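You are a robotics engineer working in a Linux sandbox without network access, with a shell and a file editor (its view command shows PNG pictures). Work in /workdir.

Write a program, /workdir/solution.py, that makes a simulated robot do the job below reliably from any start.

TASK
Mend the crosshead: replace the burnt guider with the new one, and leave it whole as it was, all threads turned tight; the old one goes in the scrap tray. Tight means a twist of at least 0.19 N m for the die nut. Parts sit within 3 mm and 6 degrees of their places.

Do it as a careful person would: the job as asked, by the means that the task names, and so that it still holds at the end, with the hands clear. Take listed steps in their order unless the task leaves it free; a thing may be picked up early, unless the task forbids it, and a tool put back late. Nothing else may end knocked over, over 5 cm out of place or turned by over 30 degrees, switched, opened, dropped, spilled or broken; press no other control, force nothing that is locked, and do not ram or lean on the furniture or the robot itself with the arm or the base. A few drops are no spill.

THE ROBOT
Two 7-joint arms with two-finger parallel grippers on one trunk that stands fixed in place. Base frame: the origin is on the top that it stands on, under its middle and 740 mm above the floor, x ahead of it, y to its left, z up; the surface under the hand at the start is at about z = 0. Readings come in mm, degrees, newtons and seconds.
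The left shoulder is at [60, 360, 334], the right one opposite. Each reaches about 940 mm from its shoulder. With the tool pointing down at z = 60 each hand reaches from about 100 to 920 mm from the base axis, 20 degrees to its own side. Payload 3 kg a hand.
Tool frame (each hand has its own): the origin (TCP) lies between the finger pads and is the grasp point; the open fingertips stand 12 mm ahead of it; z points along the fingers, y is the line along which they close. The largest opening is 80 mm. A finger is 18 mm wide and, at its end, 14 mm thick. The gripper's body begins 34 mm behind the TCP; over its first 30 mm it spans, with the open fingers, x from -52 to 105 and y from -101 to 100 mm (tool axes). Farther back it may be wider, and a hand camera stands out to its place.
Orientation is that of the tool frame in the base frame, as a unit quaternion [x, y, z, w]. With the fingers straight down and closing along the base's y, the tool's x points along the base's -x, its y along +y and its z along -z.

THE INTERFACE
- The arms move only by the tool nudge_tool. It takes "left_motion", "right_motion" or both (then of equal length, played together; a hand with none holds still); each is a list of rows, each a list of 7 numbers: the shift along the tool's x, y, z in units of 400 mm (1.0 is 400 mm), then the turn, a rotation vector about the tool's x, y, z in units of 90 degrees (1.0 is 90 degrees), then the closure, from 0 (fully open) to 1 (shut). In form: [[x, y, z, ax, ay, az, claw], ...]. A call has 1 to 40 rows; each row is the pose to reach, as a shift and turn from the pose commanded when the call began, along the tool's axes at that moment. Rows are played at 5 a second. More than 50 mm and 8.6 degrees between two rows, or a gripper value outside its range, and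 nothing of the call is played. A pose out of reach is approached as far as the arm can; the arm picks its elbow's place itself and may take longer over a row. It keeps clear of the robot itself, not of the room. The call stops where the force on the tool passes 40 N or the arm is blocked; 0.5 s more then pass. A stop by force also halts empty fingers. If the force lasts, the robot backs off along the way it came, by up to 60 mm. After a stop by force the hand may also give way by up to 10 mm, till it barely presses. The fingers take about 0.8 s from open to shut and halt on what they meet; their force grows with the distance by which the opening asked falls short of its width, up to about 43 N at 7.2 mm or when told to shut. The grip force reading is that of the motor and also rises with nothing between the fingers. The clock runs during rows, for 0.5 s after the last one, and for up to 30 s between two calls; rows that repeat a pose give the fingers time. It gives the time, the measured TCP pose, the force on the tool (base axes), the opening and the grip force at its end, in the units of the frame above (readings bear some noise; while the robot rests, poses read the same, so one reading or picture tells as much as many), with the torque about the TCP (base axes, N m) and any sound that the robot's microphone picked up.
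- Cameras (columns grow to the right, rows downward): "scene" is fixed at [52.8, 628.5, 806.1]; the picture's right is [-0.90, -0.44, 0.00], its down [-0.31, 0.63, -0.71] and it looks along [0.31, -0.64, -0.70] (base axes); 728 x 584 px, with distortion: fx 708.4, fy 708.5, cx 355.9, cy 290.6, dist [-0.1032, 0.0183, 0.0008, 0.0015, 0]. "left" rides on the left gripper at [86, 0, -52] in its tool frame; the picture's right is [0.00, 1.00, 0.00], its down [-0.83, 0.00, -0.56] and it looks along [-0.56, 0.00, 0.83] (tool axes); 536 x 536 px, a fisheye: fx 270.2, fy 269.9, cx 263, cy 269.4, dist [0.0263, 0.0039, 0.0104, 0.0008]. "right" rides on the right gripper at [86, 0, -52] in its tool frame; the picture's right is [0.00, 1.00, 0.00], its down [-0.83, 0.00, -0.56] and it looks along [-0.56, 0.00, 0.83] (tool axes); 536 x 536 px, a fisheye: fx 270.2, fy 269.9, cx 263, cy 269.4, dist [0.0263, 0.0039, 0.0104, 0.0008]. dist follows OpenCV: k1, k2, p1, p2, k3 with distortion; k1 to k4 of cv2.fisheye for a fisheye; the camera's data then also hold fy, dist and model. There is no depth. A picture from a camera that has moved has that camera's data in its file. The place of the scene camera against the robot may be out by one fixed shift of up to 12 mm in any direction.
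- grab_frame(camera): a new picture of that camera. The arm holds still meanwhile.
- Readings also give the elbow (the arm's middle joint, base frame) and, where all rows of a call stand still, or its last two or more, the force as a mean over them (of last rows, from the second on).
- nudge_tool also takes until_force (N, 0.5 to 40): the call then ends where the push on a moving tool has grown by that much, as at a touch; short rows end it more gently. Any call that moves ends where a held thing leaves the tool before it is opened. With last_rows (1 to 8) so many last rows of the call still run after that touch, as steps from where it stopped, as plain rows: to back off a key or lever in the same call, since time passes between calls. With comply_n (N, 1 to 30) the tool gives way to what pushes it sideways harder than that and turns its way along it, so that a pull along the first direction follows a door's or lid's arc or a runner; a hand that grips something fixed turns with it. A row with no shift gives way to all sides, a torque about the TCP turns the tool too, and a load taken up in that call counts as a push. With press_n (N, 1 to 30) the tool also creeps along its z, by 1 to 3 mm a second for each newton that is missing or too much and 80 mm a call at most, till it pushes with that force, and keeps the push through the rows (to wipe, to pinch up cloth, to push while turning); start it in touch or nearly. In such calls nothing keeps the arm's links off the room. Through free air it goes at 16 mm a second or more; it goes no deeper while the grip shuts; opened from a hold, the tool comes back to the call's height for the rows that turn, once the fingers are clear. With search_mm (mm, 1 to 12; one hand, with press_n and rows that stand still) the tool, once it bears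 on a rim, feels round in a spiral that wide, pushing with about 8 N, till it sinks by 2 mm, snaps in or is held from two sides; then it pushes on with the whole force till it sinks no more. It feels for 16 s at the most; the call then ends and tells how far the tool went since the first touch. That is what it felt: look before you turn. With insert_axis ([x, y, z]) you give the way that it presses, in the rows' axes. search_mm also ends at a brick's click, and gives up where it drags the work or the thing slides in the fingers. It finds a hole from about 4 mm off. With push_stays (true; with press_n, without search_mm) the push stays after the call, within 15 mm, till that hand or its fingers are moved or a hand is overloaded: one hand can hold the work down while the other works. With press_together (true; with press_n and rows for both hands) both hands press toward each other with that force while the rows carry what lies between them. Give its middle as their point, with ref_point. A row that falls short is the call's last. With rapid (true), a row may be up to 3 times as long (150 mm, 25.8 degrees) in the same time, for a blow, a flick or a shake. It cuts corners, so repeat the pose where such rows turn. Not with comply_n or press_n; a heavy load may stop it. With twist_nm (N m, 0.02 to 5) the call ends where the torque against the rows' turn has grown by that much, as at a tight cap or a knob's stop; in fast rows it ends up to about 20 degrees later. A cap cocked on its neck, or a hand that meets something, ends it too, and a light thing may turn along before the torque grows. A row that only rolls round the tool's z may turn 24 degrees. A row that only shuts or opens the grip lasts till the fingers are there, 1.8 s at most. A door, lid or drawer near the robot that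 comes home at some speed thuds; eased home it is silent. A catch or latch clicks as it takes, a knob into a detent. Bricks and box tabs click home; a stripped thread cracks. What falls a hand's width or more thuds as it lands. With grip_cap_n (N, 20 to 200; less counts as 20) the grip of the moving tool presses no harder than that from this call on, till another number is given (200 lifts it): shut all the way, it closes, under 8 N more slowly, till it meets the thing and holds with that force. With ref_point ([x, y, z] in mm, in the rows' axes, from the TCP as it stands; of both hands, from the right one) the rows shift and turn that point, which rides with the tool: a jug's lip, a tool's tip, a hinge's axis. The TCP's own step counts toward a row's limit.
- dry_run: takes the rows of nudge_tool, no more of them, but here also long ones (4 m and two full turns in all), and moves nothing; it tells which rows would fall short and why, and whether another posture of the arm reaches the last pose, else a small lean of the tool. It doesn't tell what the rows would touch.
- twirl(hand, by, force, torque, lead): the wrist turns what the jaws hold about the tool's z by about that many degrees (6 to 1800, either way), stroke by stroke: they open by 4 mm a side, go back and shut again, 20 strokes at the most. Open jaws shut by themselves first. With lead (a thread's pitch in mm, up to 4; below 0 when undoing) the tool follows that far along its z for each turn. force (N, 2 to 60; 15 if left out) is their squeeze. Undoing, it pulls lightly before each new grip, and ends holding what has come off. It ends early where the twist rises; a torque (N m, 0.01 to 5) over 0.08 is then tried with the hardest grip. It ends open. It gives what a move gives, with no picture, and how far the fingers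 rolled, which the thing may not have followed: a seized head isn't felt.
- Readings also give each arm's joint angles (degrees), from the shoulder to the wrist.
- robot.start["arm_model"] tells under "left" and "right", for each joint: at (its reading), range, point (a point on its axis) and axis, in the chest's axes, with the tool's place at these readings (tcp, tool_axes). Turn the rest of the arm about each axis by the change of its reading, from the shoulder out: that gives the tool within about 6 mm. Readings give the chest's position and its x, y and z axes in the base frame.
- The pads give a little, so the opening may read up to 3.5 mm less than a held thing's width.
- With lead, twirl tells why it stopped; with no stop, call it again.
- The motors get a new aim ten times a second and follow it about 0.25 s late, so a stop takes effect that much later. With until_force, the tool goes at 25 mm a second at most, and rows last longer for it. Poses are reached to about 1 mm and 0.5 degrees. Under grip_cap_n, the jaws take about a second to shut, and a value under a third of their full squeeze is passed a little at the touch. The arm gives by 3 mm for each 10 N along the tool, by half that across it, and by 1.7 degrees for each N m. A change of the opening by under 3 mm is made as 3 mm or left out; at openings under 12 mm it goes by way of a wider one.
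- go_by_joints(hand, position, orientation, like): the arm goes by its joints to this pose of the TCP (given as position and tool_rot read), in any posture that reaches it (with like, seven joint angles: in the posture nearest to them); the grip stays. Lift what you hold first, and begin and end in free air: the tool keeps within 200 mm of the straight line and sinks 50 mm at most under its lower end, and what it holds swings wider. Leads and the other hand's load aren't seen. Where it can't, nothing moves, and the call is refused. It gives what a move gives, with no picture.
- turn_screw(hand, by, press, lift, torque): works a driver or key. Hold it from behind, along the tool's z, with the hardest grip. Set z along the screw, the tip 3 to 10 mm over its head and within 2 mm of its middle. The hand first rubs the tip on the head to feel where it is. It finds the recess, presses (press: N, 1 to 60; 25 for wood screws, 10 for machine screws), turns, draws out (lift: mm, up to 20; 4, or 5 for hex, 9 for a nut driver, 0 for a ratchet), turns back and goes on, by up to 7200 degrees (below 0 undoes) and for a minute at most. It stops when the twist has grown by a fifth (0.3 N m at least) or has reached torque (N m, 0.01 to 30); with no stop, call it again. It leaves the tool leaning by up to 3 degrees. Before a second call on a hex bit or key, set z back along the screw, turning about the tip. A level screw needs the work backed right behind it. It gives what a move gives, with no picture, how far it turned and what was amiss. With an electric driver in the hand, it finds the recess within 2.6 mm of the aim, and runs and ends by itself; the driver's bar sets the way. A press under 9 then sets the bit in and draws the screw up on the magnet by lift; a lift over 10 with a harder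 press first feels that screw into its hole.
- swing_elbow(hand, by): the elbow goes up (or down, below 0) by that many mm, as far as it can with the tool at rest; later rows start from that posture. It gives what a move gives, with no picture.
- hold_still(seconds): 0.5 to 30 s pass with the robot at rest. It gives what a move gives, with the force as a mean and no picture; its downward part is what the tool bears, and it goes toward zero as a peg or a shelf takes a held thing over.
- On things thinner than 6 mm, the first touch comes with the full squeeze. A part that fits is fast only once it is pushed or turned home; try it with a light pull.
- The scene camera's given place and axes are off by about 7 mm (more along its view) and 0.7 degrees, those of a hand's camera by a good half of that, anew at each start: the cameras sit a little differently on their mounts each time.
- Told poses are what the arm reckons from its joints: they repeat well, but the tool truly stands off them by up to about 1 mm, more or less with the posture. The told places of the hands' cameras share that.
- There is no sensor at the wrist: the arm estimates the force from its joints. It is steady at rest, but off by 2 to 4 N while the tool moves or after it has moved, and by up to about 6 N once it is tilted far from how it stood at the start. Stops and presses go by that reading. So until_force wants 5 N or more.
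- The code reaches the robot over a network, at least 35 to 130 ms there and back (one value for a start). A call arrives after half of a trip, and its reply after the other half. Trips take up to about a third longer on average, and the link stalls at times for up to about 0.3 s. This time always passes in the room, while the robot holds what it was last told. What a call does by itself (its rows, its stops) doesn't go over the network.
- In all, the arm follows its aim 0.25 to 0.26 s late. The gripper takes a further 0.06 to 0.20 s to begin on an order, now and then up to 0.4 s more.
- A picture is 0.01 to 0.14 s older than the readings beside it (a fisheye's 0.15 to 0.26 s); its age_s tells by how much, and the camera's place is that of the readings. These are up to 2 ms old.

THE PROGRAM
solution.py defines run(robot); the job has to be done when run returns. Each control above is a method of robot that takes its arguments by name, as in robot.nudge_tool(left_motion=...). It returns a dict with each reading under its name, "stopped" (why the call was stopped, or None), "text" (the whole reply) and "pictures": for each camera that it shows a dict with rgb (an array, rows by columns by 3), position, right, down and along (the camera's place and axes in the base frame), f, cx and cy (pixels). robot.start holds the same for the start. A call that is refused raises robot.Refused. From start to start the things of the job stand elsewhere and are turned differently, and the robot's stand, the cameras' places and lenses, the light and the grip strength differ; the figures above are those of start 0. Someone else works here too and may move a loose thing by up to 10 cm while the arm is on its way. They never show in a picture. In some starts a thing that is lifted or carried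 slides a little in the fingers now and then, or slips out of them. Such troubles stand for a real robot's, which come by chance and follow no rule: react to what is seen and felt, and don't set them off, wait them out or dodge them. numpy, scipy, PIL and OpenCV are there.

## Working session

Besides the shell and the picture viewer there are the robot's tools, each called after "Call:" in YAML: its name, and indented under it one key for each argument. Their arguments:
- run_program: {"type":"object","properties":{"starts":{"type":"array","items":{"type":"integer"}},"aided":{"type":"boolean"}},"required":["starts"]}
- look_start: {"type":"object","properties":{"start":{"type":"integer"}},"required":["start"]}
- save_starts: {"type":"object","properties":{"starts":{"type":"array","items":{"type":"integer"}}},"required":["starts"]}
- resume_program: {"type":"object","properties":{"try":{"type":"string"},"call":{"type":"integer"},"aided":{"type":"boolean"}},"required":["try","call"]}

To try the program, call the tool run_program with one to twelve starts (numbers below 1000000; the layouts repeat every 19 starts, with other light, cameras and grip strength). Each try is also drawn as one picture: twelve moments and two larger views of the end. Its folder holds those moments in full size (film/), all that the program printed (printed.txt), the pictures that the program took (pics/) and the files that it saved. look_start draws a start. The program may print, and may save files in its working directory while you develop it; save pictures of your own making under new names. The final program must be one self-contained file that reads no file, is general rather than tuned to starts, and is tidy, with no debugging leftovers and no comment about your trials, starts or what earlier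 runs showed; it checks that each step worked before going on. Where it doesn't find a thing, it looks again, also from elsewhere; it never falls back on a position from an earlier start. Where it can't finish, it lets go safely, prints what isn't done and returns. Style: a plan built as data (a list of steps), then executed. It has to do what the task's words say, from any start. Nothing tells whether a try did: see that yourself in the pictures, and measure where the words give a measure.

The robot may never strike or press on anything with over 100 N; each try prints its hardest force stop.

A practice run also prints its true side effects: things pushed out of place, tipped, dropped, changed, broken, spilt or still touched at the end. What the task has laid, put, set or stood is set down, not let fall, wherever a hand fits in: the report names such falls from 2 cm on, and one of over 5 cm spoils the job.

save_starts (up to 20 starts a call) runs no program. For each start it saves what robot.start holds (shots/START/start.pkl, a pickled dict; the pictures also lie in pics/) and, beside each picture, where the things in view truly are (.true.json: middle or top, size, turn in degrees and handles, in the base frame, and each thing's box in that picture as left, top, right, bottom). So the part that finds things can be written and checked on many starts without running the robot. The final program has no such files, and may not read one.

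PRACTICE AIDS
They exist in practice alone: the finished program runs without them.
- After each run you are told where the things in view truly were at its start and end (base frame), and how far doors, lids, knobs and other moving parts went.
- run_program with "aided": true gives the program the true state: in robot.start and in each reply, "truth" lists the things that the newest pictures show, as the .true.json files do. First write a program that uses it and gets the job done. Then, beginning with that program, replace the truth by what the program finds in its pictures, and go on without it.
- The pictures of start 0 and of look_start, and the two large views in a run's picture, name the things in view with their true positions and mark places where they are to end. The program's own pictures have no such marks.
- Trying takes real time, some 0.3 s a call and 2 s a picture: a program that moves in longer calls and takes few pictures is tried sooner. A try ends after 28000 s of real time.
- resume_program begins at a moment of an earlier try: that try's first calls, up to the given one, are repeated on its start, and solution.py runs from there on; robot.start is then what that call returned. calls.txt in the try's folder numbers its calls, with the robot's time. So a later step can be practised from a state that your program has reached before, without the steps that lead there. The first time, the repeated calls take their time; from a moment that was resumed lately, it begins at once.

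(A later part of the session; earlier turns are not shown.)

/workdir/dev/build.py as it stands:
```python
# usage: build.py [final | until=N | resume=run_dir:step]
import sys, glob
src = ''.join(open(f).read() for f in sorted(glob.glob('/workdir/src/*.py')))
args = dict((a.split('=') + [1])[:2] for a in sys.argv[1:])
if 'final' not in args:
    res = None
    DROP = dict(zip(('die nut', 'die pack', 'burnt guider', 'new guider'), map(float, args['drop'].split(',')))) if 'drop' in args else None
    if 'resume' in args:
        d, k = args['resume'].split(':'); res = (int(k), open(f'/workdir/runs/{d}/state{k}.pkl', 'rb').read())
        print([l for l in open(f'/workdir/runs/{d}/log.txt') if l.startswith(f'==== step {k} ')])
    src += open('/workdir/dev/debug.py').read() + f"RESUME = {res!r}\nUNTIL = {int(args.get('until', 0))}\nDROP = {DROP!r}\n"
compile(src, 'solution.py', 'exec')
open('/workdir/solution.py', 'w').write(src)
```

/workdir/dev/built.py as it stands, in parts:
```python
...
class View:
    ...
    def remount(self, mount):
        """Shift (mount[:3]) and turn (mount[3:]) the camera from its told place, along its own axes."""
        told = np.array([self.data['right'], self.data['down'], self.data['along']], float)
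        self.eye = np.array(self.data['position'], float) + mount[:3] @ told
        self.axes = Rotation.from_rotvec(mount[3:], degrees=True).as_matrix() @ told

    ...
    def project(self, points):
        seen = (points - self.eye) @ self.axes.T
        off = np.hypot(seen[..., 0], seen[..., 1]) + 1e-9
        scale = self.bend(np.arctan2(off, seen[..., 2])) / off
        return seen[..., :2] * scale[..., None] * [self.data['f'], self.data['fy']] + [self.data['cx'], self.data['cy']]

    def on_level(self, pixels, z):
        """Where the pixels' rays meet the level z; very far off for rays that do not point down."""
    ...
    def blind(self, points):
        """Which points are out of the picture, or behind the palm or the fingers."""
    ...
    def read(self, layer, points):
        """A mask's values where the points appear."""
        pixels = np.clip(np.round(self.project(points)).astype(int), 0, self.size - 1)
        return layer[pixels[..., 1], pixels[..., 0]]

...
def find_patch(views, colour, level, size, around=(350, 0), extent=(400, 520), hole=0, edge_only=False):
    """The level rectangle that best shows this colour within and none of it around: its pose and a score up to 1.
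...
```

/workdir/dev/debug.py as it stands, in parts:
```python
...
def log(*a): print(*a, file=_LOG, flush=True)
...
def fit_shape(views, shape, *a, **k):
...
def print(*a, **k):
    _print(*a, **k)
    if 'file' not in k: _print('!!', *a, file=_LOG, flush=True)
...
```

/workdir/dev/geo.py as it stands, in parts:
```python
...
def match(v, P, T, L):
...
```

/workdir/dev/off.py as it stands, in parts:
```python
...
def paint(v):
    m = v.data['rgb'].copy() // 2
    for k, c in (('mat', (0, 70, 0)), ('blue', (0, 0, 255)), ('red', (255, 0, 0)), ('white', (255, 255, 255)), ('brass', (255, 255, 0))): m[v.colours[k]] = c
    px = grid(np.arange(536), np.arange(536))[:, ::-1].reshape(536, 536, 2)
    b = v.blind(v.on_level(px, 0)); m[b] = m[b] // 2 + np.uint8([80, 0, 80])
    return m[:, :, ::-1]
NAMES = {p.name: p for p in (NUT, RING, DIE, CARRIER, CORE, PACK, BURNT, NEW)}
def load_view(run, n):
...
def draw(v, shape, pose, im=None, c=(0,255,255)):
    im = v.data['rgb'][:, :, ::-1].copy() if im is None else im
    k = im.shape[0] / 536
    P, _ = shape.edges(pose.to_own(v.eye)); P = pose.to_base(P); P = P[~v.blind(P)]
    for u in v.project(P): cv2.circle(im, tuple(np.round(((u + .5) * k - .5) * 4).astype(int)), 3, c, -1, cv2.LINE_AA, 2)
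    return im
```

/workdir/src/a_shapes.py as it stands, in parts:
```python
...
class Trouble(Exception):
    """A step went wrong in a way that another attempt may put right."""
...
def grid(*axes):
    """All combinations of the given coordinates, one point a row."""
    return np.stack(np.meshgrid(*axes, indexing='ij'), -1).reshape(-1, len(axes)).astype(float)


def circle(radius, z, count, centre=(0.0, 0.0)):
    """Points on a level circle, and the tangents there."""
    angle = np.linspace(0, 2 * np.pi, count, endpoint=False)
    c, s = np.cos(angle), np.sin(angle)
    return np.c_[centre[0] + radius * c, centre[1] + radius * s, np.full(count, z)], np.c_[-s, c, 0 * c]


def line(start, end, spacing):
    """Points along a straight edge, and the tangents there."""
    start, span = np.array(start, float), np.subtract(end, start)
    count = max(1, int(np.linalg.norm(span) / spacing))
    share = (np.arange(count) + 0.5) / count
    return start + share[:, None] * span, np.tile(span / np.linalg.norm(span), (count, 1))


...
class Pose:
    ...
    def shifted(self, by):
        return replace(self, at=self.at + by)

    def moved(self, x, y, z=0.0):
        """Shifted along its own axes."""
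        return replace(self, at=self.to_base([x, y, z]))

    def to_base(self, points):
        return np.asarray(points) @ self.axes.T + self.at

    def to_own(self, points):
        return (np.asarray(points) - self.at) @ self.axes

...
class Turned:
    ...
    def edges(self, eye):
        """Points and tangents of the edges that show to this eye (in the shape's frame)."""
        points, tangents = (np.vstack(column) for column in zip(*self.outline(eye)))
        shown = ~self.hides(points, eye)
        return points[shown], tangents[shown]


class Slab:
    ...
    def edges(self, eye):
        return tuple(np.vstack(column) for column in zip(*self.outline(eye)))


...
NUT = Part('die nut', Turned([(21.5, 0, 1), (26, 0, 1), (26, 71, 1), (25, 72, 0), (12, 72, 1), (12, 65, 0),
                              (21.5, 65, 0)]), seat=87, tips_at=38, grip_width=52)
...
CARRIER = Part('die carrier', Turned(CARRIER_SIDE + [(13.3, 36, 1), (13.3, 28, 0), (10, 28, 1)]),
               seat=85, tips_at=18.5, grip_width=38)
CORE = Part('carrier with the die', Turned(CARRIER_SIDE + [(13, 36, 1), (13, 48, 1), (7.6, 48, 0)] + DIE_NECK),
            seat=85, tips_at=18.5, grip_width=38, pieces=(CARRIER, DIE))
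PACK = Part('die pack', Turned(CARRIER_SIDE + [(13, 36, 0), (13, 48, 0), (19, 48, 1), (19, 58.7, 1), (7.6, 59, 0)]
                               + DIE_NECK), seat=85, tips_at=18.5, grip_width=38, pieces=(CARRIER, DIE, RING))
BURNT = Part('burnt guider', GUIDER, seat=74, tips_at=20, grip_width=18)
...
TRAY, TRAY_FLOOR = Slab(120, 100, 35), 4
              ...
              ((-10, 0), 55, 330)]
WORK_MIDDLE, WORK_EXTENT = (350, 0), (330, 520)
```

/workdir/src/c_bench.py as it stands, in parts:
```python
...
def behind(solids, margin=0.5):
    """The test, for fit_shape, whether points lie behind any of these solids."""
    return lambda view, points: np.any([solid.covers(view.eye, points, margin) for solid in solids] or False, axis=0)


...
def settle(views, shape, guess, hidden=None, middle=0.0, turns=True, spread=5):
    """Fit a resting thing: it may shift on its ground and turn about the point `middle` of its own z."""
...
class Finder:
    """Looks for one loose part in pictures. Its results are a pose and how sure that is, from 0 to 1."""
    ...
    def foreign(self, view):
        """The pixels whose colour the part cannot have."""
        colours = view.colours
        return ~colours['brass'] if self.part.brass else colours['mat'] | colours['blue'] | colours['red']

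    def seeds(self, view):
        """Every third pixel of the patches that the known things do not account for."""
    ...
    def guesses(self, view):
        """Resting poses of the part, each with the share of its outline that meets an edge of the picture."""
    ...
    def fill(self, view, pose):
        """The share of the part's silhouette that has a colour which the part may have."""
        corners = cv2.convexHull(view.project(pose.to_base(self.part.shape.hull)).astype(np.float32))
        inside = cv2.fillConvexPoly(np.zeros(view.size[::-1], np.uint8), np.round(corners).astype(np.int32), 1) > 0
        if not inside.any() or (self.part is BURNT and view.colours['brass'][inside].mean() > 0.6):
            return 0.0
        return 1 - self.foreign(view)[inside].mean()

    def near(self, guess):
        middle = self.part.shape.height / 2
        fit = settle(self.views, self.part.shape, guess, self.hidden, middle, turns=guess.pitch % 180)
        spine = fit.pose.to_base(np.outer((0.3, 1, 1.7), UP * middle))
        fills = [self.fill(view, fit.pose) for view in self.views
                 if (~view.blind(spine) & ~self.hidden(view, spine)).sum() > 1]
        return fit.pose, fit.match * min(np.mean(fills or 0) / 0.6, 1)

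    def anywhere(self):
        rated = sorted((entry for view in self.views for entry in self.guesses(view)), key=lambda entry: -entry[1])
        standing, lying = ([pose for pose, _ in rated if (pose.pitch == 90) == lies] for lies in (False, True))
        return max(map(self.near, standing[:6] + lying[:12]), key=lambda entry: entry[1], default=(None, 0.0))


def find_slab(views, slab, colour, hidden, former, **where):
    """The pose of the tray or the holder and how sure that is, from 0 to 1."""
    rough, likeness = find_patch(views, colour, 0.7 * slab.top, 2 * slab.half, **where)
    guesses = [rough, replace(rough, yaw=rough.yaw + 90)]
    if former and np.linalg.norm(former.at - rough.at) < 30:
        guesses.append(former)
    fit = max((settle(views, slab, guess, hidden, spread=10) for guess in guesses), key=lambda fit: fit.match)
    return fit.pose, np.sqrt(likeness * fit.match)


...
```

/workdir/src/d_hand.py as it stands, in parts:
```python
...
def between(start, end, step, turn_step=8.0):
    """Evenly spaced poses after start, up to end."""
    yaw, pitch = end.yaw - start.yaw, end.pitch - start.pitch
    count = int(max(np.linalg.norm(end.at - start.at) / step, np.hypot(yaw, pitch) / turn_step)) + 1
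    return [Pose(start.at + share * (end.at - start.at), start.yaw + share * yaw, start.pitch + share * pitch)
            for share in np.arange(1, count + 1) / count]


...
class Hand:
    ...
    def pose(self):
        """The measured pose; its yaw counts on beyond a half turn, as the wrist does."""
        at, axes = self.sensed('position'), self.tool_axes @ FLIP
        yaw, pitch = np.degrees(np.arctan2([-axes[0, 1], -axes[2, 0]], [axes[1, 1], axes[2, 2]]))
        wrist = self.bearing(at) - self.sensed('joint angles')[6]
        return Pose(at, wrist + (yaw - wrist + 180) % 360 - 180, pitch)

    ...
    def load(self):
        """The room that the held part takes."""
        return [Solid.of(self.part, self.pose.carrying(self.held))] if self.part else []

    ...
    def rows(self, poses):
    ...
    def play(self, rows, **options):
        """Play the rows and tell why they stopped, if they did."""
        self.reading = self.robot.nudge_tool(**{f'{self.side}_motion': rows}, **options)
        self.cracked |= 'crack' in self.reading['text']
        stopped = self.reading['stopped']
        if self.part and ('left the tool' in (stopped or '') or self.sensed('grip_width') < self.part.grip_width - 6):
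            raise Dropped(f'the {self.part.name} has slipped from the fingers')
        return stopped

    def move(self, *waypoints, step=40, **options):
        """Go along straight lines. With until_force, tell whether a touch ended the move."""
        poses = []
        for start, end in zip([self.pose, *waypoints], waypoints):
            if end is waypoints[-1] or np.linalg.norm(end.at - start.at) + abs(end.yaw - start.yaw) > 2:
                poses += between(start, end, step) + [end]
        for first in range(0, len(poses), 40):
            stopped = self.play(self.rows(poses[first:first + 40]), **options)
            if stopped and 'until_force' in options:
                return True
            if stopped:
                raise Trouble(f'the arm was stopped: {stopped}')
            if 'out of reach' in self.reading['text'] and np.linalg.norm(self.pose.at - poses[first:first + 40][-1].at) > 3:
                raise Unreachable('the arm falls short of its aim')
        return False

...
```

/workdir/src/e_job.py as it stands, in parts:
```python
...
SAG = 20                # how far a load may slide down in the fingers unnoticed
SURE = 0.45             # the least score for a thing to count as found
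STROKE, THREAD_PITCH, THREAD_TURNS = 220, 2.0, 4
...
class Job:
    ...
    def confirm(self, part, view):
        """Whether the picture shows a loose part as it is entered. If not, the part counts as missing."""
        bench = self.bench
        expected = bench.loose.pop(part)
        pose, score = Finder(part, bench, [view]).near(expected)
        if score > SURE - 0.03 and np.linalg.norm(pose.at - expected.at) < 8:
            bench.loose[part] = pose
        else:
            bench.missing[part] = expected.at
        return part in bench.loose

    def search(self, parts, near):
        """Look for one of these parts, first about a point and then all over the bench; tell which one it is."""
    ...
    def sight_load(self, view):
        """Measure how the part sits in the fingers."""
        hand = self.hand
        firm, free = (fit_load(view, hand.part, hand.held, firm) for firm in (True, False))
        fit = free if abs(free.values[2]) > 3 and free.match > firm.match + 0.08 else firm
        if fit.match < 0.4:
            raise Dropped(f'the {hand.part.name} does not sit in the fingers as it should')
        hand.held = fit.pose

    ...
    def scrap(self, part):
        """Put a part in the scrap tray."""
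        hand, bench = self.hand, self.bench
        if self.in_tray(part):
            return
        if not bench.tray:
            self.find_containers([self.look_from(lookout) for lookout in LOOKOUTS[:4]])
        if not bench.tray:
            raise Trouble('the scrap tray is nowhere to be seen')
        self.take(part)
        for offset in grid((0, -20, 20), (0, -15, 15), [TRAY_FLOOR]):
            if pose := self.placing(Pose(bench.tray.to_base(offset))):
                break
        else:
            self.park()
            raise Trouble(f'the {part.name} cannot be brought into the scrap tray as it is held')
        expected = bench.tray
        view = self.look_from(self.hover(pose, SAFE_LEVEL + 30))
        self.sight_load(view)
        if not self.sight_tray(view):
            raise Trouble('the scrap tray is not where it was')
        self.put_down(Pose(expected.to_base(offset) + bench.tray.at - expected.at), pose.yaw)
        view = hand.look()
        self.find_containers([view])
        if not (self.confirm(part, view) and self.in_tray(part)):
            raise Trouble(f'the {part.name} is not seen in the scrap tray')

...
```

View /tmp/m.png

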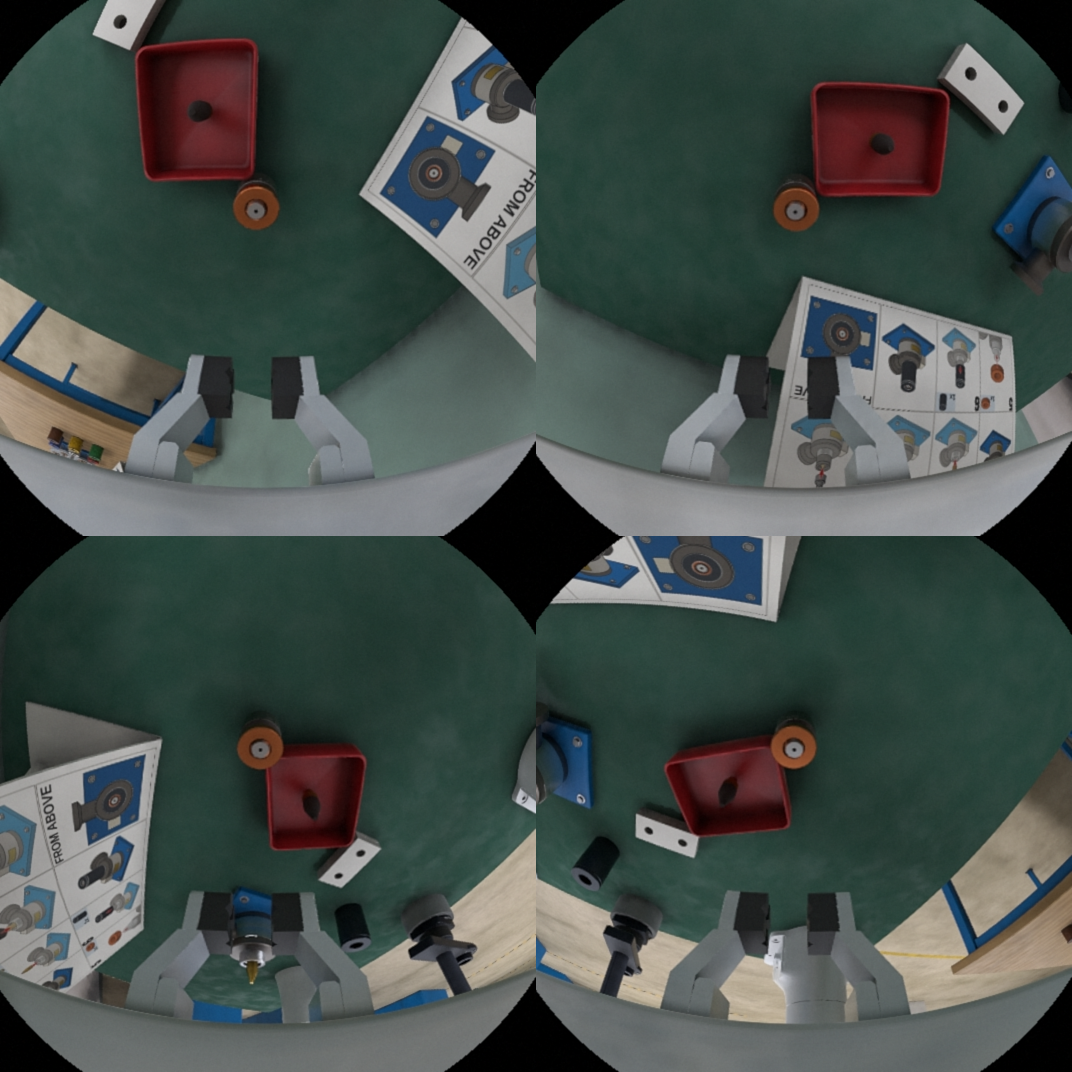

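```bash
cd /workdir && cat > dev/t13.py <<'E'
# offline check of Finder.anywhere on the searches of earlier runs
from off import *
import re
from multiprocessing import Pool
TN = {'die pack': 'die carrier', 'carrier with the die': 'die carrier'}
def cases(prefixes):
    out = []
    for d in sorted(sum((glob.glob(f'/workdir/runs/{a}*') for a in prefixes), [])):
        run, n, seen = d.split('/')[-1], 0, set()
        for l in open(d + '/log.txt'):
            if m := re.search(r'picture (\d+)', l): n = int(m[1])
            if m := re.match(r'\s+anywhere (.*) ->', l):
                t = pickle.load(open(f'{d}/view{n:02d}.pkl', 'rb'))['truth'].get(TN.get(m[1], m[1]))
                key = (m[1], t and tuple(np.round(np.array(t['centre']) / 5)))
                if key in seen: continue
                seen.add(key); out.append((run, n, m[1]))
    return out
def one(c):
    run, n, name = c
    first = n == 5 or (name == 'new guider' and n < 8)
    L = [load_view(run, k) for k in (range(1, n + 1) if first else range(n - 3, n + 1))]
    v, b, T = L[-1]; views = [x[0] for x in L]
    if first:
        v2, b, _ = load_view(run, n + 1); b.loose = {}; b.fitted = [BURNT, PACK, NUT]; b.nut_tight = True
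        mount = pickle.load(open(f'/workdir/runs/{run}/view{n+1:02d}.pkl', 'rb'))['mount']
        for w in views: w.remount(mount)
    part = NAMES[name]; t0 = time.time(); pose, score = Finder(part, b, views).anywhere(); dt = time.time() - t0
    t = T.get(TN.get(name, name)); base = CARRIER if part.pieces else part
    err = np.linalg.norm(pose.moved(0, 0, base.shape.height / 2).at - t['centre']) if pose and t else -1
    ok = 0 <= err < 6
    return ok, score, f"{'ok ' if ok else 'BAD'} {run} #{n} {name:14.14} score {score:.2f} err {err:.0f} p{pose and pose.pitch} at {pose and pose.at.round()} truth {t and np.round(t['centre'])} t{t and t['tilt']} {dt:.0f}s"
if __name__ == '__main__':
    with Pool(4) as p: R = p.map(one, cases(sys.argv[1:]), 1)
    good = sorted(round(s, 2) for ok, s, _ in R if ok)
    for ok, s, txt in R:
        if not ok or s < 0.55: print(txt)
    print(len(R), 'good scores', good)
E
nproc; cd dev && OMP_NUM_THREADS=1 python t13.py 017 019 020
```

```text
2
ok  017_start64 #5 new guider     score 0.46 err 2 p0 at [193.  63.   0.] truth [193.  61.  25.] t0 12s
ok  017_start69 #5 new guider     score 0.39 err 0 p0 at [186. 153.   0.] truth [186. 153.  25.] t0 12s
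ok  017_start73 #5 new guider     score 0.53 err 1 p0 at [  99. -187.    0.] truth [  99. -186.   25.] t0 13s
ok  017_start74 #5 new guider     score 0.46 err 1 p0 at [201. 115.   0.] truth [201. 114.  25.] t0 13s
BAD 020_start80 #18 new guider     score 0.12 err 89 p0 at [344. -70.   0.] truth [307. -35.  98.] t0 10s
ok  020_start81 #21 die pack       score 0.54 err 0 p90 at [385.  51.  19.] truth [396.  38.  19.] t90 21s
ok  020_start85 #39 carrier with t score 0.52 err 1 p0 at [392. -26.   0.] truth [391. -25.  18.] t0 20s
ok  020_start85 #39 die carrier    score 0.44 err 1 p0 at [392. -26.   0.] truth [391. -25.  18.] t0 17s
BAD 020_start85 #44 carrier with t score 0.45 err 464 p90 at [ 573. -452.   19.] truth [392. -22.  18.] t0 21s
BAD 020_start85 #44 die carrier    score 0.47 err 311 p90 at [107.  79.  23.] truth [392. -22.  18.] t0 19s
BAD 020_start89 #12 carrier with t score 0.45 err 26 p180 at [ 361. -198.   62.] truth [ 362. -199.   18.] t0 20s
ok  020_start89 #12 die carrier    score 0.45 err 1 p0 at [ 362. -198.    0.] truth [ 362. -199.   18.] t0 17s
ok  020_start90 #12 die pack       score 0.55 err 1 p0 at [ 482. -221.    0.] truth [ 481. -221.   18.] t0 23s
BAD 020_start90 #12 carrier with t score 0.46 err 26 p180 at [ 481. -221.   62.] truth [ 481. -221.   18.] t0 23s
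BAD 020_start90 #12 die carrier    score 0.39 err 310 p90 at [ 626. -497.   19.] truth [ 481. -221.   18.] t0 19s
ok  020_start90 #23 carrier with t score 0.51 err 1 p0 at [ 451. -158.    0.] truth [ 450. -158.   18.] t0 26s
ok  020_start90 #23 die carrier    score 0.41 err 0 p0 at [ 450. -158.    0.] truth [ 450. -158.   18.] t0 23s
ok  020_start94 #12 die pack       score 0.48 err 5 p90 at [ 500. -110.   19.] truth [ 477. -111.   19.] t90 26s
ok  020_start94 #12 carrier with t score 0.54 err 2 p90 at [ 459. -108.   19.] truth [ 477. -111.   19.] t90 27s
BAD 020_start94 #16 crosshead die  score 0.42 err 174 p90 at [609. -86.  13.] truth [787. -91.  11.] t92 21s
BAD 020_start94 #21 pressure ring  score 0.49 err 168 p90 at [ 460. -138.   19.] truth [ 618. -100.    6.] t180 20s
60 good scores [np.float64(0.39), 0.41, 0.44, 0.45, np.float64(0.46), np.float64(0.46), 0.48, 0.51, 0.52, 0.53, 0.54, 0.54, 0.55, np.float64(0.57), 0.58, 0.58, 0.6, 0.61, np.float64(0.62), 0.62, 0.63, 0.64, 0.64, 0.64, 0.65, 0.65, 0.66, 0.67, 0.67, 0.67, 0.68, 0.69, 0.69, 0.69, 0.7, 0.7, 0.7, 0.71, 0.71, 0.72, 0.72, 0.73, 0.73, 0.74, 0.75, 0.75, 0.77, 0.78, 0.78, 0.79, 0.8, 0.85]
```

```bash
cd /workdir/dev && cat > t14.py <<'E'
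from off import *
run, n, name = sys.argv[1], int(sys.argv[2]), sys.argv[3]
L = [load_view(run, k) for k in range(n - 3, n + 1)]; v, b, T = L[-1]; views = [x[0] for x in L]
f = Finder(NAMES[name], b, views)
rated = sorted((e for view in views for e in f.guesses(view)), key=lambda e: -e[1])
for lies in (False, True):
    for p, s in [e for e in rated if (e[0].pitch == 90) == lies][:8]:
        q, sc = f.near(p); print(p.at.round(), p.yaw, p.pitch, round(s, 2), '->', q.at.round(), round(sc, 2))
ims = []
for w in views:
    m = paint(w).copy()
    for s in f.seeds(w): cv2.circle(m, tuple(int(x) for x in s), 1, (0, 255, 0), -1)
    ims.append(m)
cv2.imwrite('/tmp/m.png', np.vstack([np.hstack(ims[:2]), np.hstack(ims[2:])]))
E
python t14.py 020_start90 28 "die pack"
```

```text
[ 448. -157.    0.] 0 0 0.94 -> [ 450. -158.    0.] 0.67
[ 451. -157.    0.] 0 0 0.94 -> [ 450. -158.    0.] 0.68
[ 450. -157.    0.] 0 0 0.9 -> [ 450. -158.    0.] 0.68
[ 449. -158.    0.] 0 0 0.9 -> [ 450. -158.    0.] 0.68
[ 453. -159.   62.] 0 180 0.83 -> [ 449. -157.   62.] 0.46
[ 451. -156.   62.] 0 180 0.8 -> [ 449. -157.   62.] 0.46
[ 447. -158.   62.] 0 180 0.79 -> [ 449. -157.   62.] 0.45
[ 448. -155.   62.] 0 180 0.78 -> [ 449. -157.   62.] 0.46
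[164. 331.  19.] 24 90 0.7 -> [174. 319.  19.] 0.4
[171. 319.  19.] 12 90 0.63 -> [177. 311.  19.] 0.79
[236. 342.  19.] 204 90 0.63 -> [222. 353.  19.] 0.41
[238. 335.  19.] 192 90 0.6 -> [234. 342.  19.] 0.28
[ 473. -182.   19.] 144 90 0.58 -> [ 472. -182.   19.] 0.24
[176. 329.  19.] 0 90 0.57 -> [177. 313.  19.] 0.79
[167. 325.  19.] 36 90 0.57 -> [173. 319.  19.] 0.36
[ 482. -155.   19.] 168 90 0.57 -> [ 483. -156.   19.] 0.23
```

View /tmp/m.png

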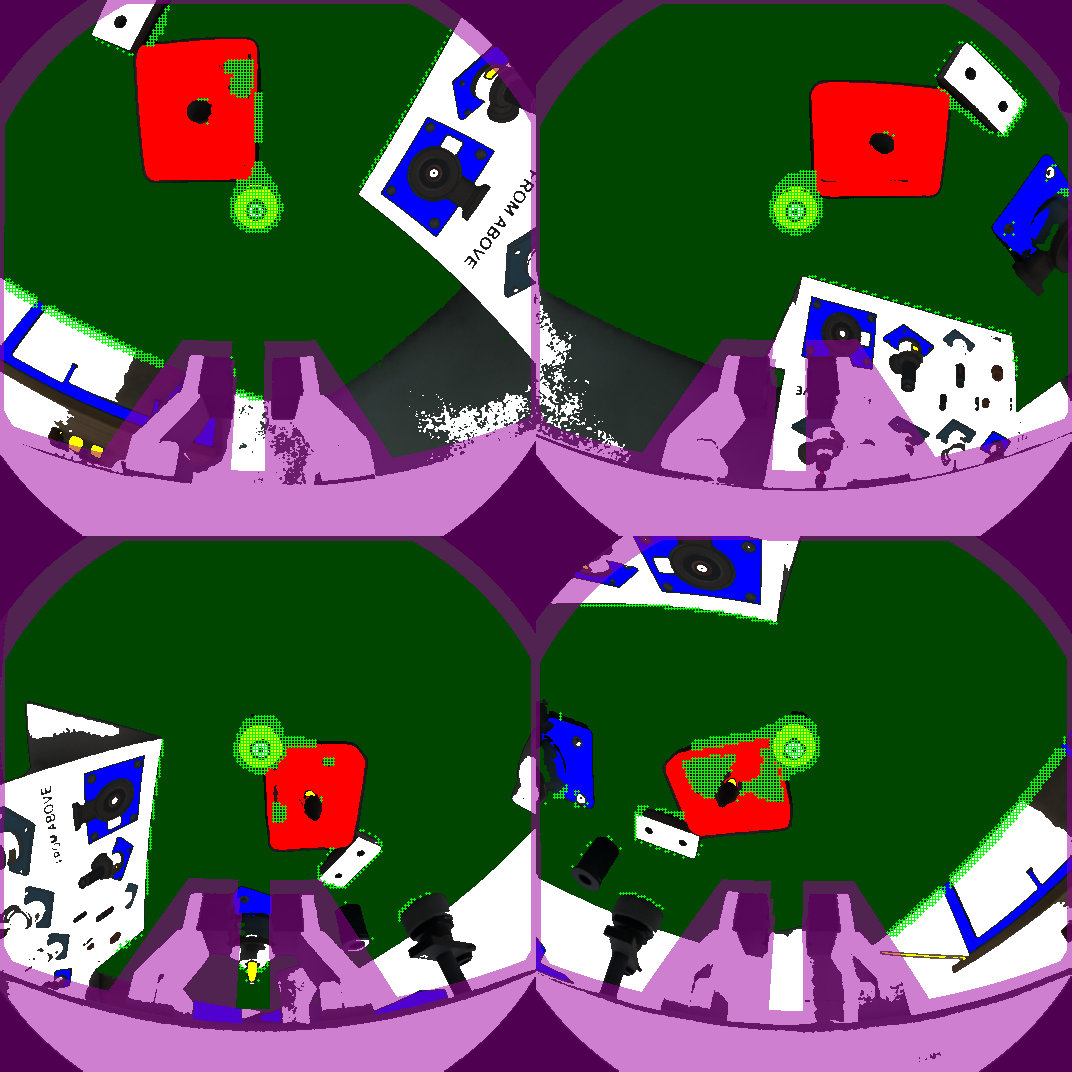

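```bash
cd /workdir && python - <<'E'
p='src/c_bench.py'; s=open(p).read()
old=s[s.index("    def near(self, guess):"):s.index("    def anywhere(self):")]
new='''    def rate(self, view, pose):
        """How clearly one picture shows the part in this pose."""
        shape = self.part.shape
        outline = pose.to_base(shape.edges(pose.to_own(view.eye))[0])
        shown = 1 - np.mean(view.blind(outline) | self.hidden(view, outline))
        fit = fit_shape([view], shape, lambda values: pose.shifted([*values, 0]), (0.7, 0.7), self.hidden, (2, 1.5))
        return fit.match * min(shown / 0.6, 1) * min(self.fill(view, pose) / 0.6, 1)

    def near(self, guess):
        shape = self.part.shape
        pose = settle(self.views, shape, guess, self.hidden, shape.height / 2, turns=guess.pitch % 180).pose
        return pose, np.mean(sorted(self.rate(view, pose) for view in self.views)[-2:])

'''
open(p,'w').write(s.replace(old,new))
p='dev/t13.py'; s=open(p).read()
s=s.replace("""                key = (m[1], t and tuple(np.round(np.array(t['centre']) / 5)))""","""                key = (m[1], t and tuple(np.round(np.array(t['centre']) / 5)), n if run == '020_start90' else 0)""").replace("Pool(4)","Pool(2)").replace("round(s, 2) for ok","round(float(s), 2) for ok")
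open(p,'w').write(s)
E
cd dev && time OMP_NUM_THREADS=1 python t13.py 017 019 020
```

```text
BAD 017_start73 #5 new guider     score 0.62 err 24 p90 at [  76. -221.    9.] truth [  99. -186.   25.] t0 10s
BAD 020_start80 #18 new guider     score 0.34 err 109 p90 at [ 368. -100.    9.] truth [307. -35.  98.] t0 10s
BAD 020_start85 #39 die carrier    score 0.50 err 297 p90 at [121.  73.  23.] truth [391. -25.  18.] t0 14s
BAD 020_start85 #44 carrier with t score 0.45 err 464 p90 at [ 573. -452.   19.] truth [392. -22.  18.] t0 16s
BAD 020_start85 #44 die carrier    score 0.43 err 464 p90 at [ 573. -452.   19.] truth [392. -22.  18.] t0 14s
BAD 020_start89 #12 carrier with t score 0.50 err 26 p180 at [ 361. -198.   62.] truth [ 362. -199.   18.] t0 13s
ok  020_start89 #12 die carrier    score 0.49 err 1 p0 at [ 362. -198.    0.] truth [ 362. -199.   18.] t0 10s
BAD 020_start90 #12 carrier with t score 0.50 err 26 p180 at [ 481. -221.   62.] truth [ 481. -221.   18.] t0 13s
BAD 020_start90 #12 die carrier    score 0.59 err 310 p90 at [ 626. -497.   19.] truth [ 481. -221.   18.] t0 13s
ok  020_start90 #23 die carrier    score 0.47 err 0 p0 at [ 450. -158.    0.] truth [ 450. -158.   18.] t0 13s
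BAD 020_start90 #28 die carrier    score 0.39 err 14 p90 at [ 423. -174.   19.] truth [ 449. -158.   18.] t0 15s
ok  020_start94 #12 die pack       score 0.50 err 2 p90 at [ 476. -127.   19.] truth [ 477. -111.   19.] t90 13s
BAD 020_start94 #16 crosshead die  score 0.51 err 174 p90 at [609. -86.  13.] truth [787. -91.  11.] t92 9s
BAD 020_start94 #21 pressure ring  score 0.59 err 168 p90 at [ 460. -138.   19.] truth [ 618. -100.    6.] t180 8s
63 good scores [0.47, 0.49, 0.5, 0.56, 0.56, 0.56, 0.57, 0.58, 0.59, 0.59, 0.62, 0.64, 0.64, 0.64, 0.66, 0.66, 0.66, 0.67, 0.67, 0.68, 0.68, 0.7, 0.7, 0.71, 0.71, 0.72, 0.73, 0.73, 0.74, 0.74, 0.74, 0.74, 0.75, 0.75, 0.75, 0.77, 0.77, 0.78, 0.78, 0.8, 0.81, 0.81, 0.81, 0.83, 0.84, 0.85, 0.85, 0.86, 0.86, 0.86, 0.87, 0.89]
real	6m32.016s
user	12m52.382s
sys	0m4.385s
```

```bash
cd /workdir/dev && cat > t15.py <<'E'
# cache per-view figures of all candidates of the searches
from t13 import *
def one(c):
    run, n, name = c
    first = n == 5 or (name == 'new guider' and n < 8)
    L = [load_view(run, k) for k in (range(1, n + 1) if first else range(n - 3, n + 1))]
    v, b, T = L[-1]; views = [x[0] for x in L]
    if first:
        v2, b, _ = load_view(run, n + 1); b.loose = {}; b.fitted = [BURNT, PACK, NUT]; b.nut_tight = True
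        mount = pickle.load(open(f'/workdir/runs/{run}/view{n+1:02d}.pkl', 'rb'))['mount']
        for w in views: w.remount(mount)
    part = NAMES[name]; f = Finder(part, b, views); shape = part.shape
    rated = sorted((e for view in views for e in f.guesses(view)), key=lambda e: -e[1])
    standing, lying = ([pose for pose, _ in rated if (pose.pitch == 90) == lies] for lies in (False, True))
    t = T.get(TN.get(name, name)); base = CARRIER if part.pieces else part; out = []
    for g in standing[:6] + lying[:12]:
        pose = settle(views, shape, g, f.hidden, shape.height / 2, turns=g.pitch % 180).pose; rows = []
        for w in views:
            outline = pose.to_base(shape.edges(pose.to_own(w.eye))[0]); shown = 1 - np.mean(w.blind(outline) | f.hidden(w, outline))
            m = fit_shape([w], shape, lambda values: pose.shifted([*values, 0]), (0.7, 0.7), f.hidden, (2, 1.5)).match
            corners = cv2.convexHull(w.project(pose.to_base(shape.hull)).astype(np.float32))
            inside = cv2.fillConvexPoly(np.zeros(w.size[::-1], np.uint8), np.round(corners).astype(np.int32), 1)
            ring = (cv2.dilate(inside, np.ones((13, 13), np.uint8)) > 0) & ~(cv2.dilate(inside, np.ones((5, 5), np.uint8)) > 0)
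            sur = 0
            if ring.any():
                px = np.argwhere(ring)[::5, ::-1]; P = w.on_level(px, 0); known = w.blind(P) | f.hidden(w, P); fo = f.foreign(w)[px[:, 1], px[:, 0]]
                sur = np.mean(fo | known)
            rows.append((m, shown, f.fill(w, pose), sur, np.linalg.norm(w.eye - pose.at)))
        err = np.linalg.norm(pose.moved(0, 0, base.shape.height / 2).at - t['centre']) if t else 999
        out.append((err, pose.pitch, pose.at, np.array(rows)))
    present = True
    if part.pieces or part is CARRIER:
        near = lambda k: k in T and 'die carrier' in T and np.linalg.norm(np.subtract(T[k]['centre'], T['die carrier']['centre'])) < 40
        present = part is (PACK if near('crosshead die') and near('pressure ring') else CORE if near('crosshead die') else CARRIER)
    return c, present, t, out
if __name__ == '__main__':
    with Pool(2) as p: R = p.map(one, cases(sys.argv[1:]), 1)
    pickle.dump(R, open('cand.pkl', 'wb'))
E
time OMP_NUM_THREADS=1 python t15.py 017 019 020
cat > t16.py <<'E'
import pickle, numpy as np
np.set_printoptions(suppress=True, precision=2, linewidth=200)
R = pickle.load(open('cand.pkl', 'rb'))
def mk(kind, us):
    def f(r):
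        m, sh, fi, su, d = r.T
        q = m * np.minimum(fi / 0.6, 1) * (np.minimum(su / 0.85, 1) ** us)
        w = np.minimum(sh / 0.6, 1)
        if kind == 'best2': return np.sort(q * w)[-2:].mean()
        if kind == 'best3': return np.sort(q * w)[-3:].mean()
        if kind == 'mean': return (q * w).sum() / max(w.sum(), 2)
        if kind == 'mean2': w = w ** 2; return (q * w).sum() / max(w.sum(), 2)
        if kind == 'mix': return 0.5 * ((q * w).sum() / max(w.sum(), 2) + np.sort(q * w)[-2:].mean())
    return f
for kind in ('best2', 'best3', 'mean', 'mean2', 'mix'):
  for us in (0, 1, 2):
    f = mk(kind, us); pos, neg, marg = [], [], []
    for c, present, t, out in R:
        good = [f(o[3]) for o in out if o[0] < 6]; far = [f(o[3]) for o in out if o[0] > 40]; bad = [f(o[3]) for o in out if o[0] >= 6]
        if good and present: pos.append(max(good)); marg.append(max(good) - max(bad, default=0))
        if far: neg.append(max(far))
    print(kind, us, 'pos', np.sort(pos)[:6], 'far', np.sort(neg)[-6:], 'margin', np.sort(marg)[:5])
E
python t16.py
```

```text
best2 0 pos [0.56 0.57 0.59 0.64 0.64 0.64] far [0.46 0.5  0.51 0.57 0.59 0.59] margin [-0.06  0.06  0.07  0.08  0.13]
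best2 1 pos [0.55 0.56 0.57 0.59 0.63 0.64] far [0.46 0.49 0.5  0.54 0.55 0.57] margin [-0.06  0.06  0.07  0.08  0.1 ]
best2 2 pos [0.43 0.56 0.57 0.59 0.63 0.64] far [0.46 0.48 0.5  0.5  0.52 0.57] margin [-0.06  0.06  0.06  0.07  0.08]
best3 0 pos [0.54 0.54 0.54 0.54 0.59 0.62] far [0.43 0.44 0.46 0.48 0.51 0.53] margin [0.09 0.09 0.1  0.1  0.17]
best3 1 pos [0.53 0.54 0.54 0.54 0.54 0.59] far [0.43 0.44 0.46 0.46 0.48 0.51] margin [0.09 0.1  0.1  0.11 0.12]
best3 2 pos [0.43 0.54 0.54 0.54 0.54 0.59] far [0.43 0.43 0.43 0.44 0.46 0.51] margin [0.06 0.09 0.1  0.1  0.14]
mean 0 pos [0.44 0.47 0.48 0.53 0.58 0.59] far [0.45 0.45 0.45 0.47 0.48 0.48] margin [0.08 0.14 0.16 0.17 0.17]
mean 1 pos [0.44 0.47 0.48 0.52 0.53 0.58] far [0.44 0.44 0.45 0.45 0.47 0.48] margin [0.08 0.11 0.17 0.17 0.17]
mean 2 pos [0.41 0.44 0.47 0.48 0.53 0.58] far [0.44 0.44 0.45 0.45 0.47 0.48] margin [0.06 0.08 0.16 0.17 0.17]
mean2 0 pos [0.44 0.47 0.48 0.54 0.58 0.61] far [0.44 0.45 0.45 0.45 0.47 0.48] margin [0.09 0.14 0.16 0.17 0.18]
mean2 1 pos [0.44 0.47 0.48 0.52 0.54 0.58] far [0.44 0.44 0.44 0.45 0.45 0.47] margin [0.09 0.11 0.17 0.17 0.18]
mean2 2 pos [0.41 0.44 0.47 0.48 0.54 0.58] far [0.44 0.44 0.44 0.45 0.45 0.47] margin [0.06 0.09 0.16 0.17 0.19]
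mix 0 pos [0.51 0.52 0.54 0.56 0.62 0.63] far [0.46 0.47 0.47 0.51 0.52 0.54] margin [0.01 0.1  0.11 0.17 0.17]
mix 1 pos [0.51 0.52 0.53 0.54 0.56 0.62] far [0.45 0.46 0.46 0.47 0.49 0.52] margin [0.01 0.1  0.11 0.12 0.15]
mix 2 pos [0.42 0.51 0.52 0.54 0.56 0.6 ] far [0.45 0.45 0.45 0.46 0.47 0.52] margin [0.01 0.06 0.11 0.14 0.14]
real	6m1.050s
user	11m52.557s
sys	0m3.365s
```

```bash
cd /workdir/dev && cat > t17.py <<'E'
from off import *
ims = []
for run, ns in (('020_start90', range(1, 29)), ('020_start85', range(1, 46)), ('020_start94', range(1, 27)), ('020_start82', range(1, 30))):
    xs, ys = np.arange(-200, 1000, 4.), np.arange(-800, 800, 4.)
    P = grid(xs, ys, [0]).reshape(len(xs), len(ys), 3); acc = np.zeros(P.shape[:2] + (3,)); cnt = np.zeros(P.shape[:2])
    for n in ns:
        v, b, T = load_view(run, n)
        if v.hand.at[2] < 200: continue
        ok = ~v.blind(P); acc += v.read(v.image, P) * ok[..., None]; cnt += ok
    m = np.clip(acc / np.maximum(cnt, 1)[..., None] * 1.5, 0, 255).astype(np.uint8)[::-1, ::-1, ::-1].copy()
    for x in range(0, 1000, 200): cv2.line(m, (0, int((1000 - x) / 4)), (400, int((1000 - x) / 4)), (255, 255, 0))
    for y in range(-600, 800, 200): cv2.line(m, (int((800 - y) / 4), 0), (int((800 - y) / 4), 300), (255, 255, 0))
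    ims.append(m)
cv2.imwrite('/tmp/m.png', np.vstack([np.hstack(ims[:2]), np.hstack(ims[2:])]))
E
python t17.py
```

```text
(no output)
```

View /tmp/m.png

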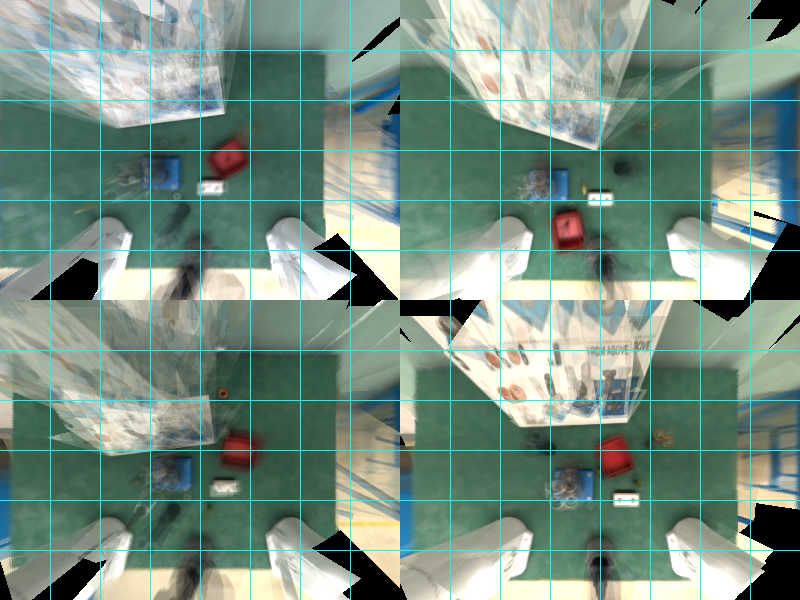

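```bash
cd /workdir && python - <<'E'
def sub(p, old, new):
    s=open(p).read(); assert old in s, old; open(p,'w').write(s.replace(old,new))
sub('src/c_bench.py', "for view in self.views)[-2:])", "for view in self.views)[-3:])")
sub('src/a_shapes.py', "(350, 0), (330, 520)", "(350, 0), (330, 440)")
sub('src/e_job.py', "SURE = 0.45 ", "SURE = 0.48 ")
sub('src/e_job.py', "score > SURE - 0.03 and", "score > SURE - 0.06 and")
sub('src/d_hand.py', """            if end is waypoints[-1] or np.linalg.norm(end.at - start.at) + abs(end.yaw - start.yaw) > 2:
                poses += between(start, end, step) + [end]
""", """            if end is waypoints[-1] or len(between(start, end, 1, 1)) > 1:
                poses += between(start, end, step) + [end]
""")
sub('src/d_hand.py', """        self.reading = self.robot.nudge_tool(**{f'{self.side}_motion': rows}, **options)
""", """        try:
            self.reading = self.robot.nudge_tool(**{f'{self.side}_motion': rows}, **options)
        except self.robot.Refused as refusal:
            raise Trouble(f'a move was refused: {refusal}') from refusal
""")
E
cd dev && cat > t18.py <<'E'
from off import *
import re
ims = []
for d in sorted(glob.glob('/workdir/runs/01[79]*') + glob.glob('/workdir/runs/020*')):
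    run = d.split('/')[-1]; L = open(d + '/log.txt').read().split('\n'); n = 0
    for i, l in enumerate(L):
        if m := re.search(r'picture (\d+)', l): n = int(m[1])
        if 'find_slab   red' in l and 'fit_load' in L[i - 1]:
            v, b, T = load_view(run, n); hid = behind(v.load)
            rough, like = find_patch([v], 'red', 0.7 * TRAY.top, 2 * TRAY.half, around=b.tray.at, extent=(200, 200))
            fs = [settle([v], TRAY, g, hid, spread=10) for g in (b.tray, rough, replace(rough, yaw=rough.yaw + 90))]
            t = np.array((T.get('scrap') or T['scrap tray']).get('centre') or T['scrap']['top'])[:2] if 'scrap tray' not in T else np.array(T['scrap tray']['centre'][:2])
            print(run, n, f'like {like:.2f} rough {np.linalg.norm(rough.at[:2]-t):.0f} prior {np.linalg.norm(b.tray.at[:2]-t):.0f}', ' | '.join(f'{f.match:.2f} e{np.linalg.norm(f.pose.at[:2]-t):.0f}' for f in fs))
            if run == '020_start79' and len(ims) < 2: ims.append(draw(v, TRAY, fs[0].pose, draw(v, TRAY, max(fs[1:], key=lambda f: f.match).pose, c=(255, 0, 255))))
cv2.imwrite('/tmp/m.png', np.hstack(ims))
E
python t18.py
```

```text
017_start39 12 like 0.76 rough 3 prior 3 0.79 e1 | 0.78 e1 | 0.32 e9
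017_start48 11 like 0.76 rough 4 prior 2 0.84 e0 | 0.84 e0 | 0.53 e15
017_start57 11 like 0.78 rough 2 prior 2 0.90 e2 | 0.90 e2 | 0.53 e11
017_start58 11 like 0.74 rough 15 prior 3 0.89 e1 | 0.53 e17 | 0.59 e11
017_start58 12 like 0.72 rough 7 prior 11 0.69 e9 | 0.61 e9 | 0.55 e10
017_start58 13 like 0.78 rough 2 prior 9 0.69 e6 | 0.91 e1 | 0.30 e2
017_start58 14 like 0.75 rough 4 prior 1 0.89 e1 | 0.89 e1 | 0.33 e8
017_start64 11 like 0.76 rough 4 prior 3 0.76 e1 | 0.76 e1 | 0.53 e14
017_start66 11 like 0.70 rough 8 prior 3 0.66 e1 | 0.57 e2 | 0.58 e13
017_start67 11 like 0.78 rough 2 prior 3 0.74 e1 | 0.75 e1 | 0.20 e6
017_start68 11 like 0.72 rough 18 prior 2 0.83 e1 | 0.54 e14 | 0.37 e19
017_start68 12 like 0.80 rough 4 prior 14 0.49 e14 | 0.75 e1 | 0.28 e9
017_start68 13 like 0.72 rough 15 prior 1 0.80 e1 | 0.36 e10 | 0.49 e14
017_start68 14 like 0.73 rough 15 prior 14 0.59 e10 | 0.34 e10 | 0.52 e14
017_start69 11 like 0.78 rough 3 prior 3 0.71 e1 | 0.69 e1 | 0.49 e13
017_start72 12 like 0.79 rough 3 prior 2 0.69 e1 | 0.68 e1 | 0.47 e10
017_start73 11 like 0.75 rough 5 prior 4 0.64 e2 | 0.65 e2 | 0.40 e10
017_start74 11 like 0.75 rough 3 prior 3 0.73 e2 | 0.79 e1 | 0.41 e7
019_start77 11 like 0.78 rough 3 prior 3 0.71 e1 | 0.68 e1 | 0.53 e14
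020_start78 11 like 0.78 rough 6 prior 1 0.79 e1 | 0.78 e1 | 0.39 e11
020_start79 11 like 0.77 rough 7 prior 2 0.55 e1 | 0.52 e4 | 0.57 e15
020_start79 12 like 0.79 rough 7 prior 15 0.53 e14 | 0.56 e2 | 0.47 e10
020_start79 13 like 0.75 rough 5 prior 2 0.84 e1 | 0.81 e1 | 0.41 e13
020_start80 11 like 0.73 rough 3 prior 2 0.76 e3 | 0.76 e3 | 0.30 e10
020_start81 11 like 0.80 rough 5 prior 1 0.71 e1 | 0.72 e1 | 0.58 e16
020_start84 16 like 0.75 rough 6 prior 1 0.67 e0 | 0.67 e0 | 0.42 e9
020_start85 11 like 0.55 rough 19 prior 4 0.75 e1 | 0.50 e11 | 0.65 e11
020_start90 14 like 0.76 rough 6 prior 2 0.72 e1 | 0.72 e1 | 0.55 e15
020_start96 14 like 0.79 rough 5 prior 1 0.75 e1 | 0.75 e0 | 0.56 e13
```

View /tmp/m.png

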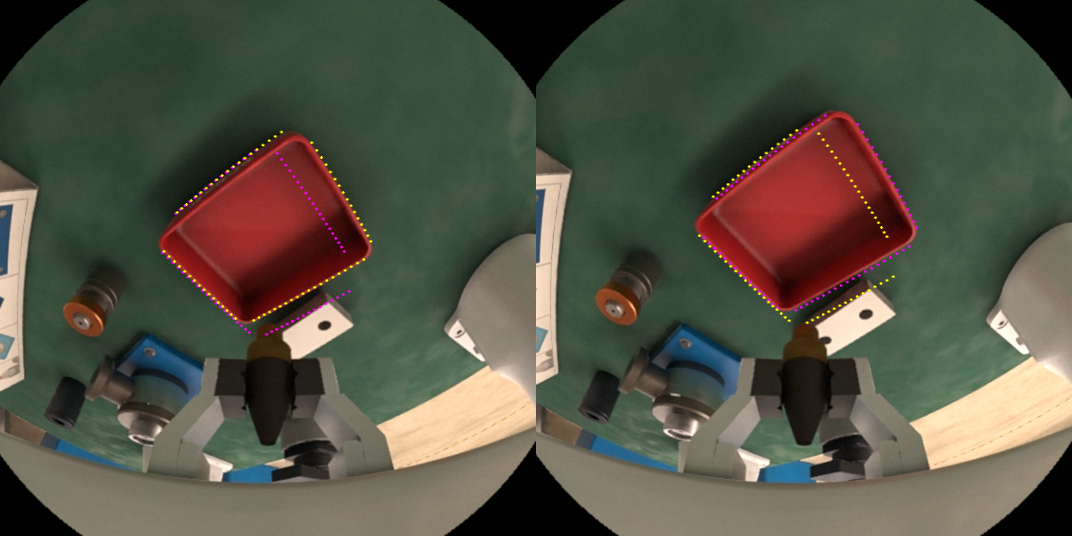

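```bash
cd /workdir && python - <<'E'
def sub(p, old, new):
    s=open(p).read(); assert old in s, old; open(p,'w').write(s.replace(old,new))
sub('src/c_bench.py', '''    rough, likeness = find_patch(views, colour, 0.7 * slab.top, 2 * slab.half, **where)
''', '''    def bounds_colour(view, pose):
        outline, margin = slab.edges(pose.to_own(view.eye))[0], [*5 / slab.half, 0]
        within, beyond = (view.read(view.colours[colour], pose.to_base(outline + side * outline * margin))
                          for side in (-1, 1))
        return np.mean(within & ~beyond)

    rough, likeness = find_patch(views, colour, 0.7 * slab.top, 2 * slab.half, **where)
''')
sub('src/c_bench.py', '''    fit = max((settle(views, slab, guess, hidden, spread=10) for guess in guesses), key=lambda fit: fit.match)
''', '''    fit = max((settle(views, slab, guess, hidden, spread=10) for guess in guesses),
              key=lambda fit: fit.match * sum(bounds_colour(view, fit.pose) for view in views))
''')
sub('dev/t18.py', """            print(run, n, f'like""", """            p, s = find_slab([v], TRAY, 'red', hid, b.tray, around=b.tray.at, extent=(200, 200)); print(f'{np.linalg.norm(p.at[:2]-t):.0f}/{s:.2f}', end=' '); continue
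            print(run, n, f'like""")
sub('dev/t18.py', "cv2.imwrite('/tmp/m.png', np.hstack(ims))", "")
E
sed -i 's/side \* outline \* margin/side * outline * np.array(margin)/' src/c_bench.py; sed -i 's/outline, margin = slab.edges(pose.to_own(view.eye))\[0\], \[\*5 \/ slab.half, 0\]/outline, margin = slab.edges(pose.to_own(view.eye))[0], np.append(5 \/ slab.half, 0)/; s/outline \* np.array(margin)/outline * margin/' src/c_bench.py; cd dev; python t18.py; cd ..; python dev/build.py
```

```text
1/0.77 0/0.80 2/0.84 1/0.81 9/0.71 1/0.85 1/0.82 1/0.76 1/0.68 1/0.76 1/0.78 1/0.77 1/0.76 10/0.66 1/0.75 1/0.74 2/0.70 1/0.77 1/0.74 1/0.78 1/0.65 2/0.67 1/0.79 3/0.75 1/0.76 0/0.71 1/0.64 1/0.74 1/0.77 
```

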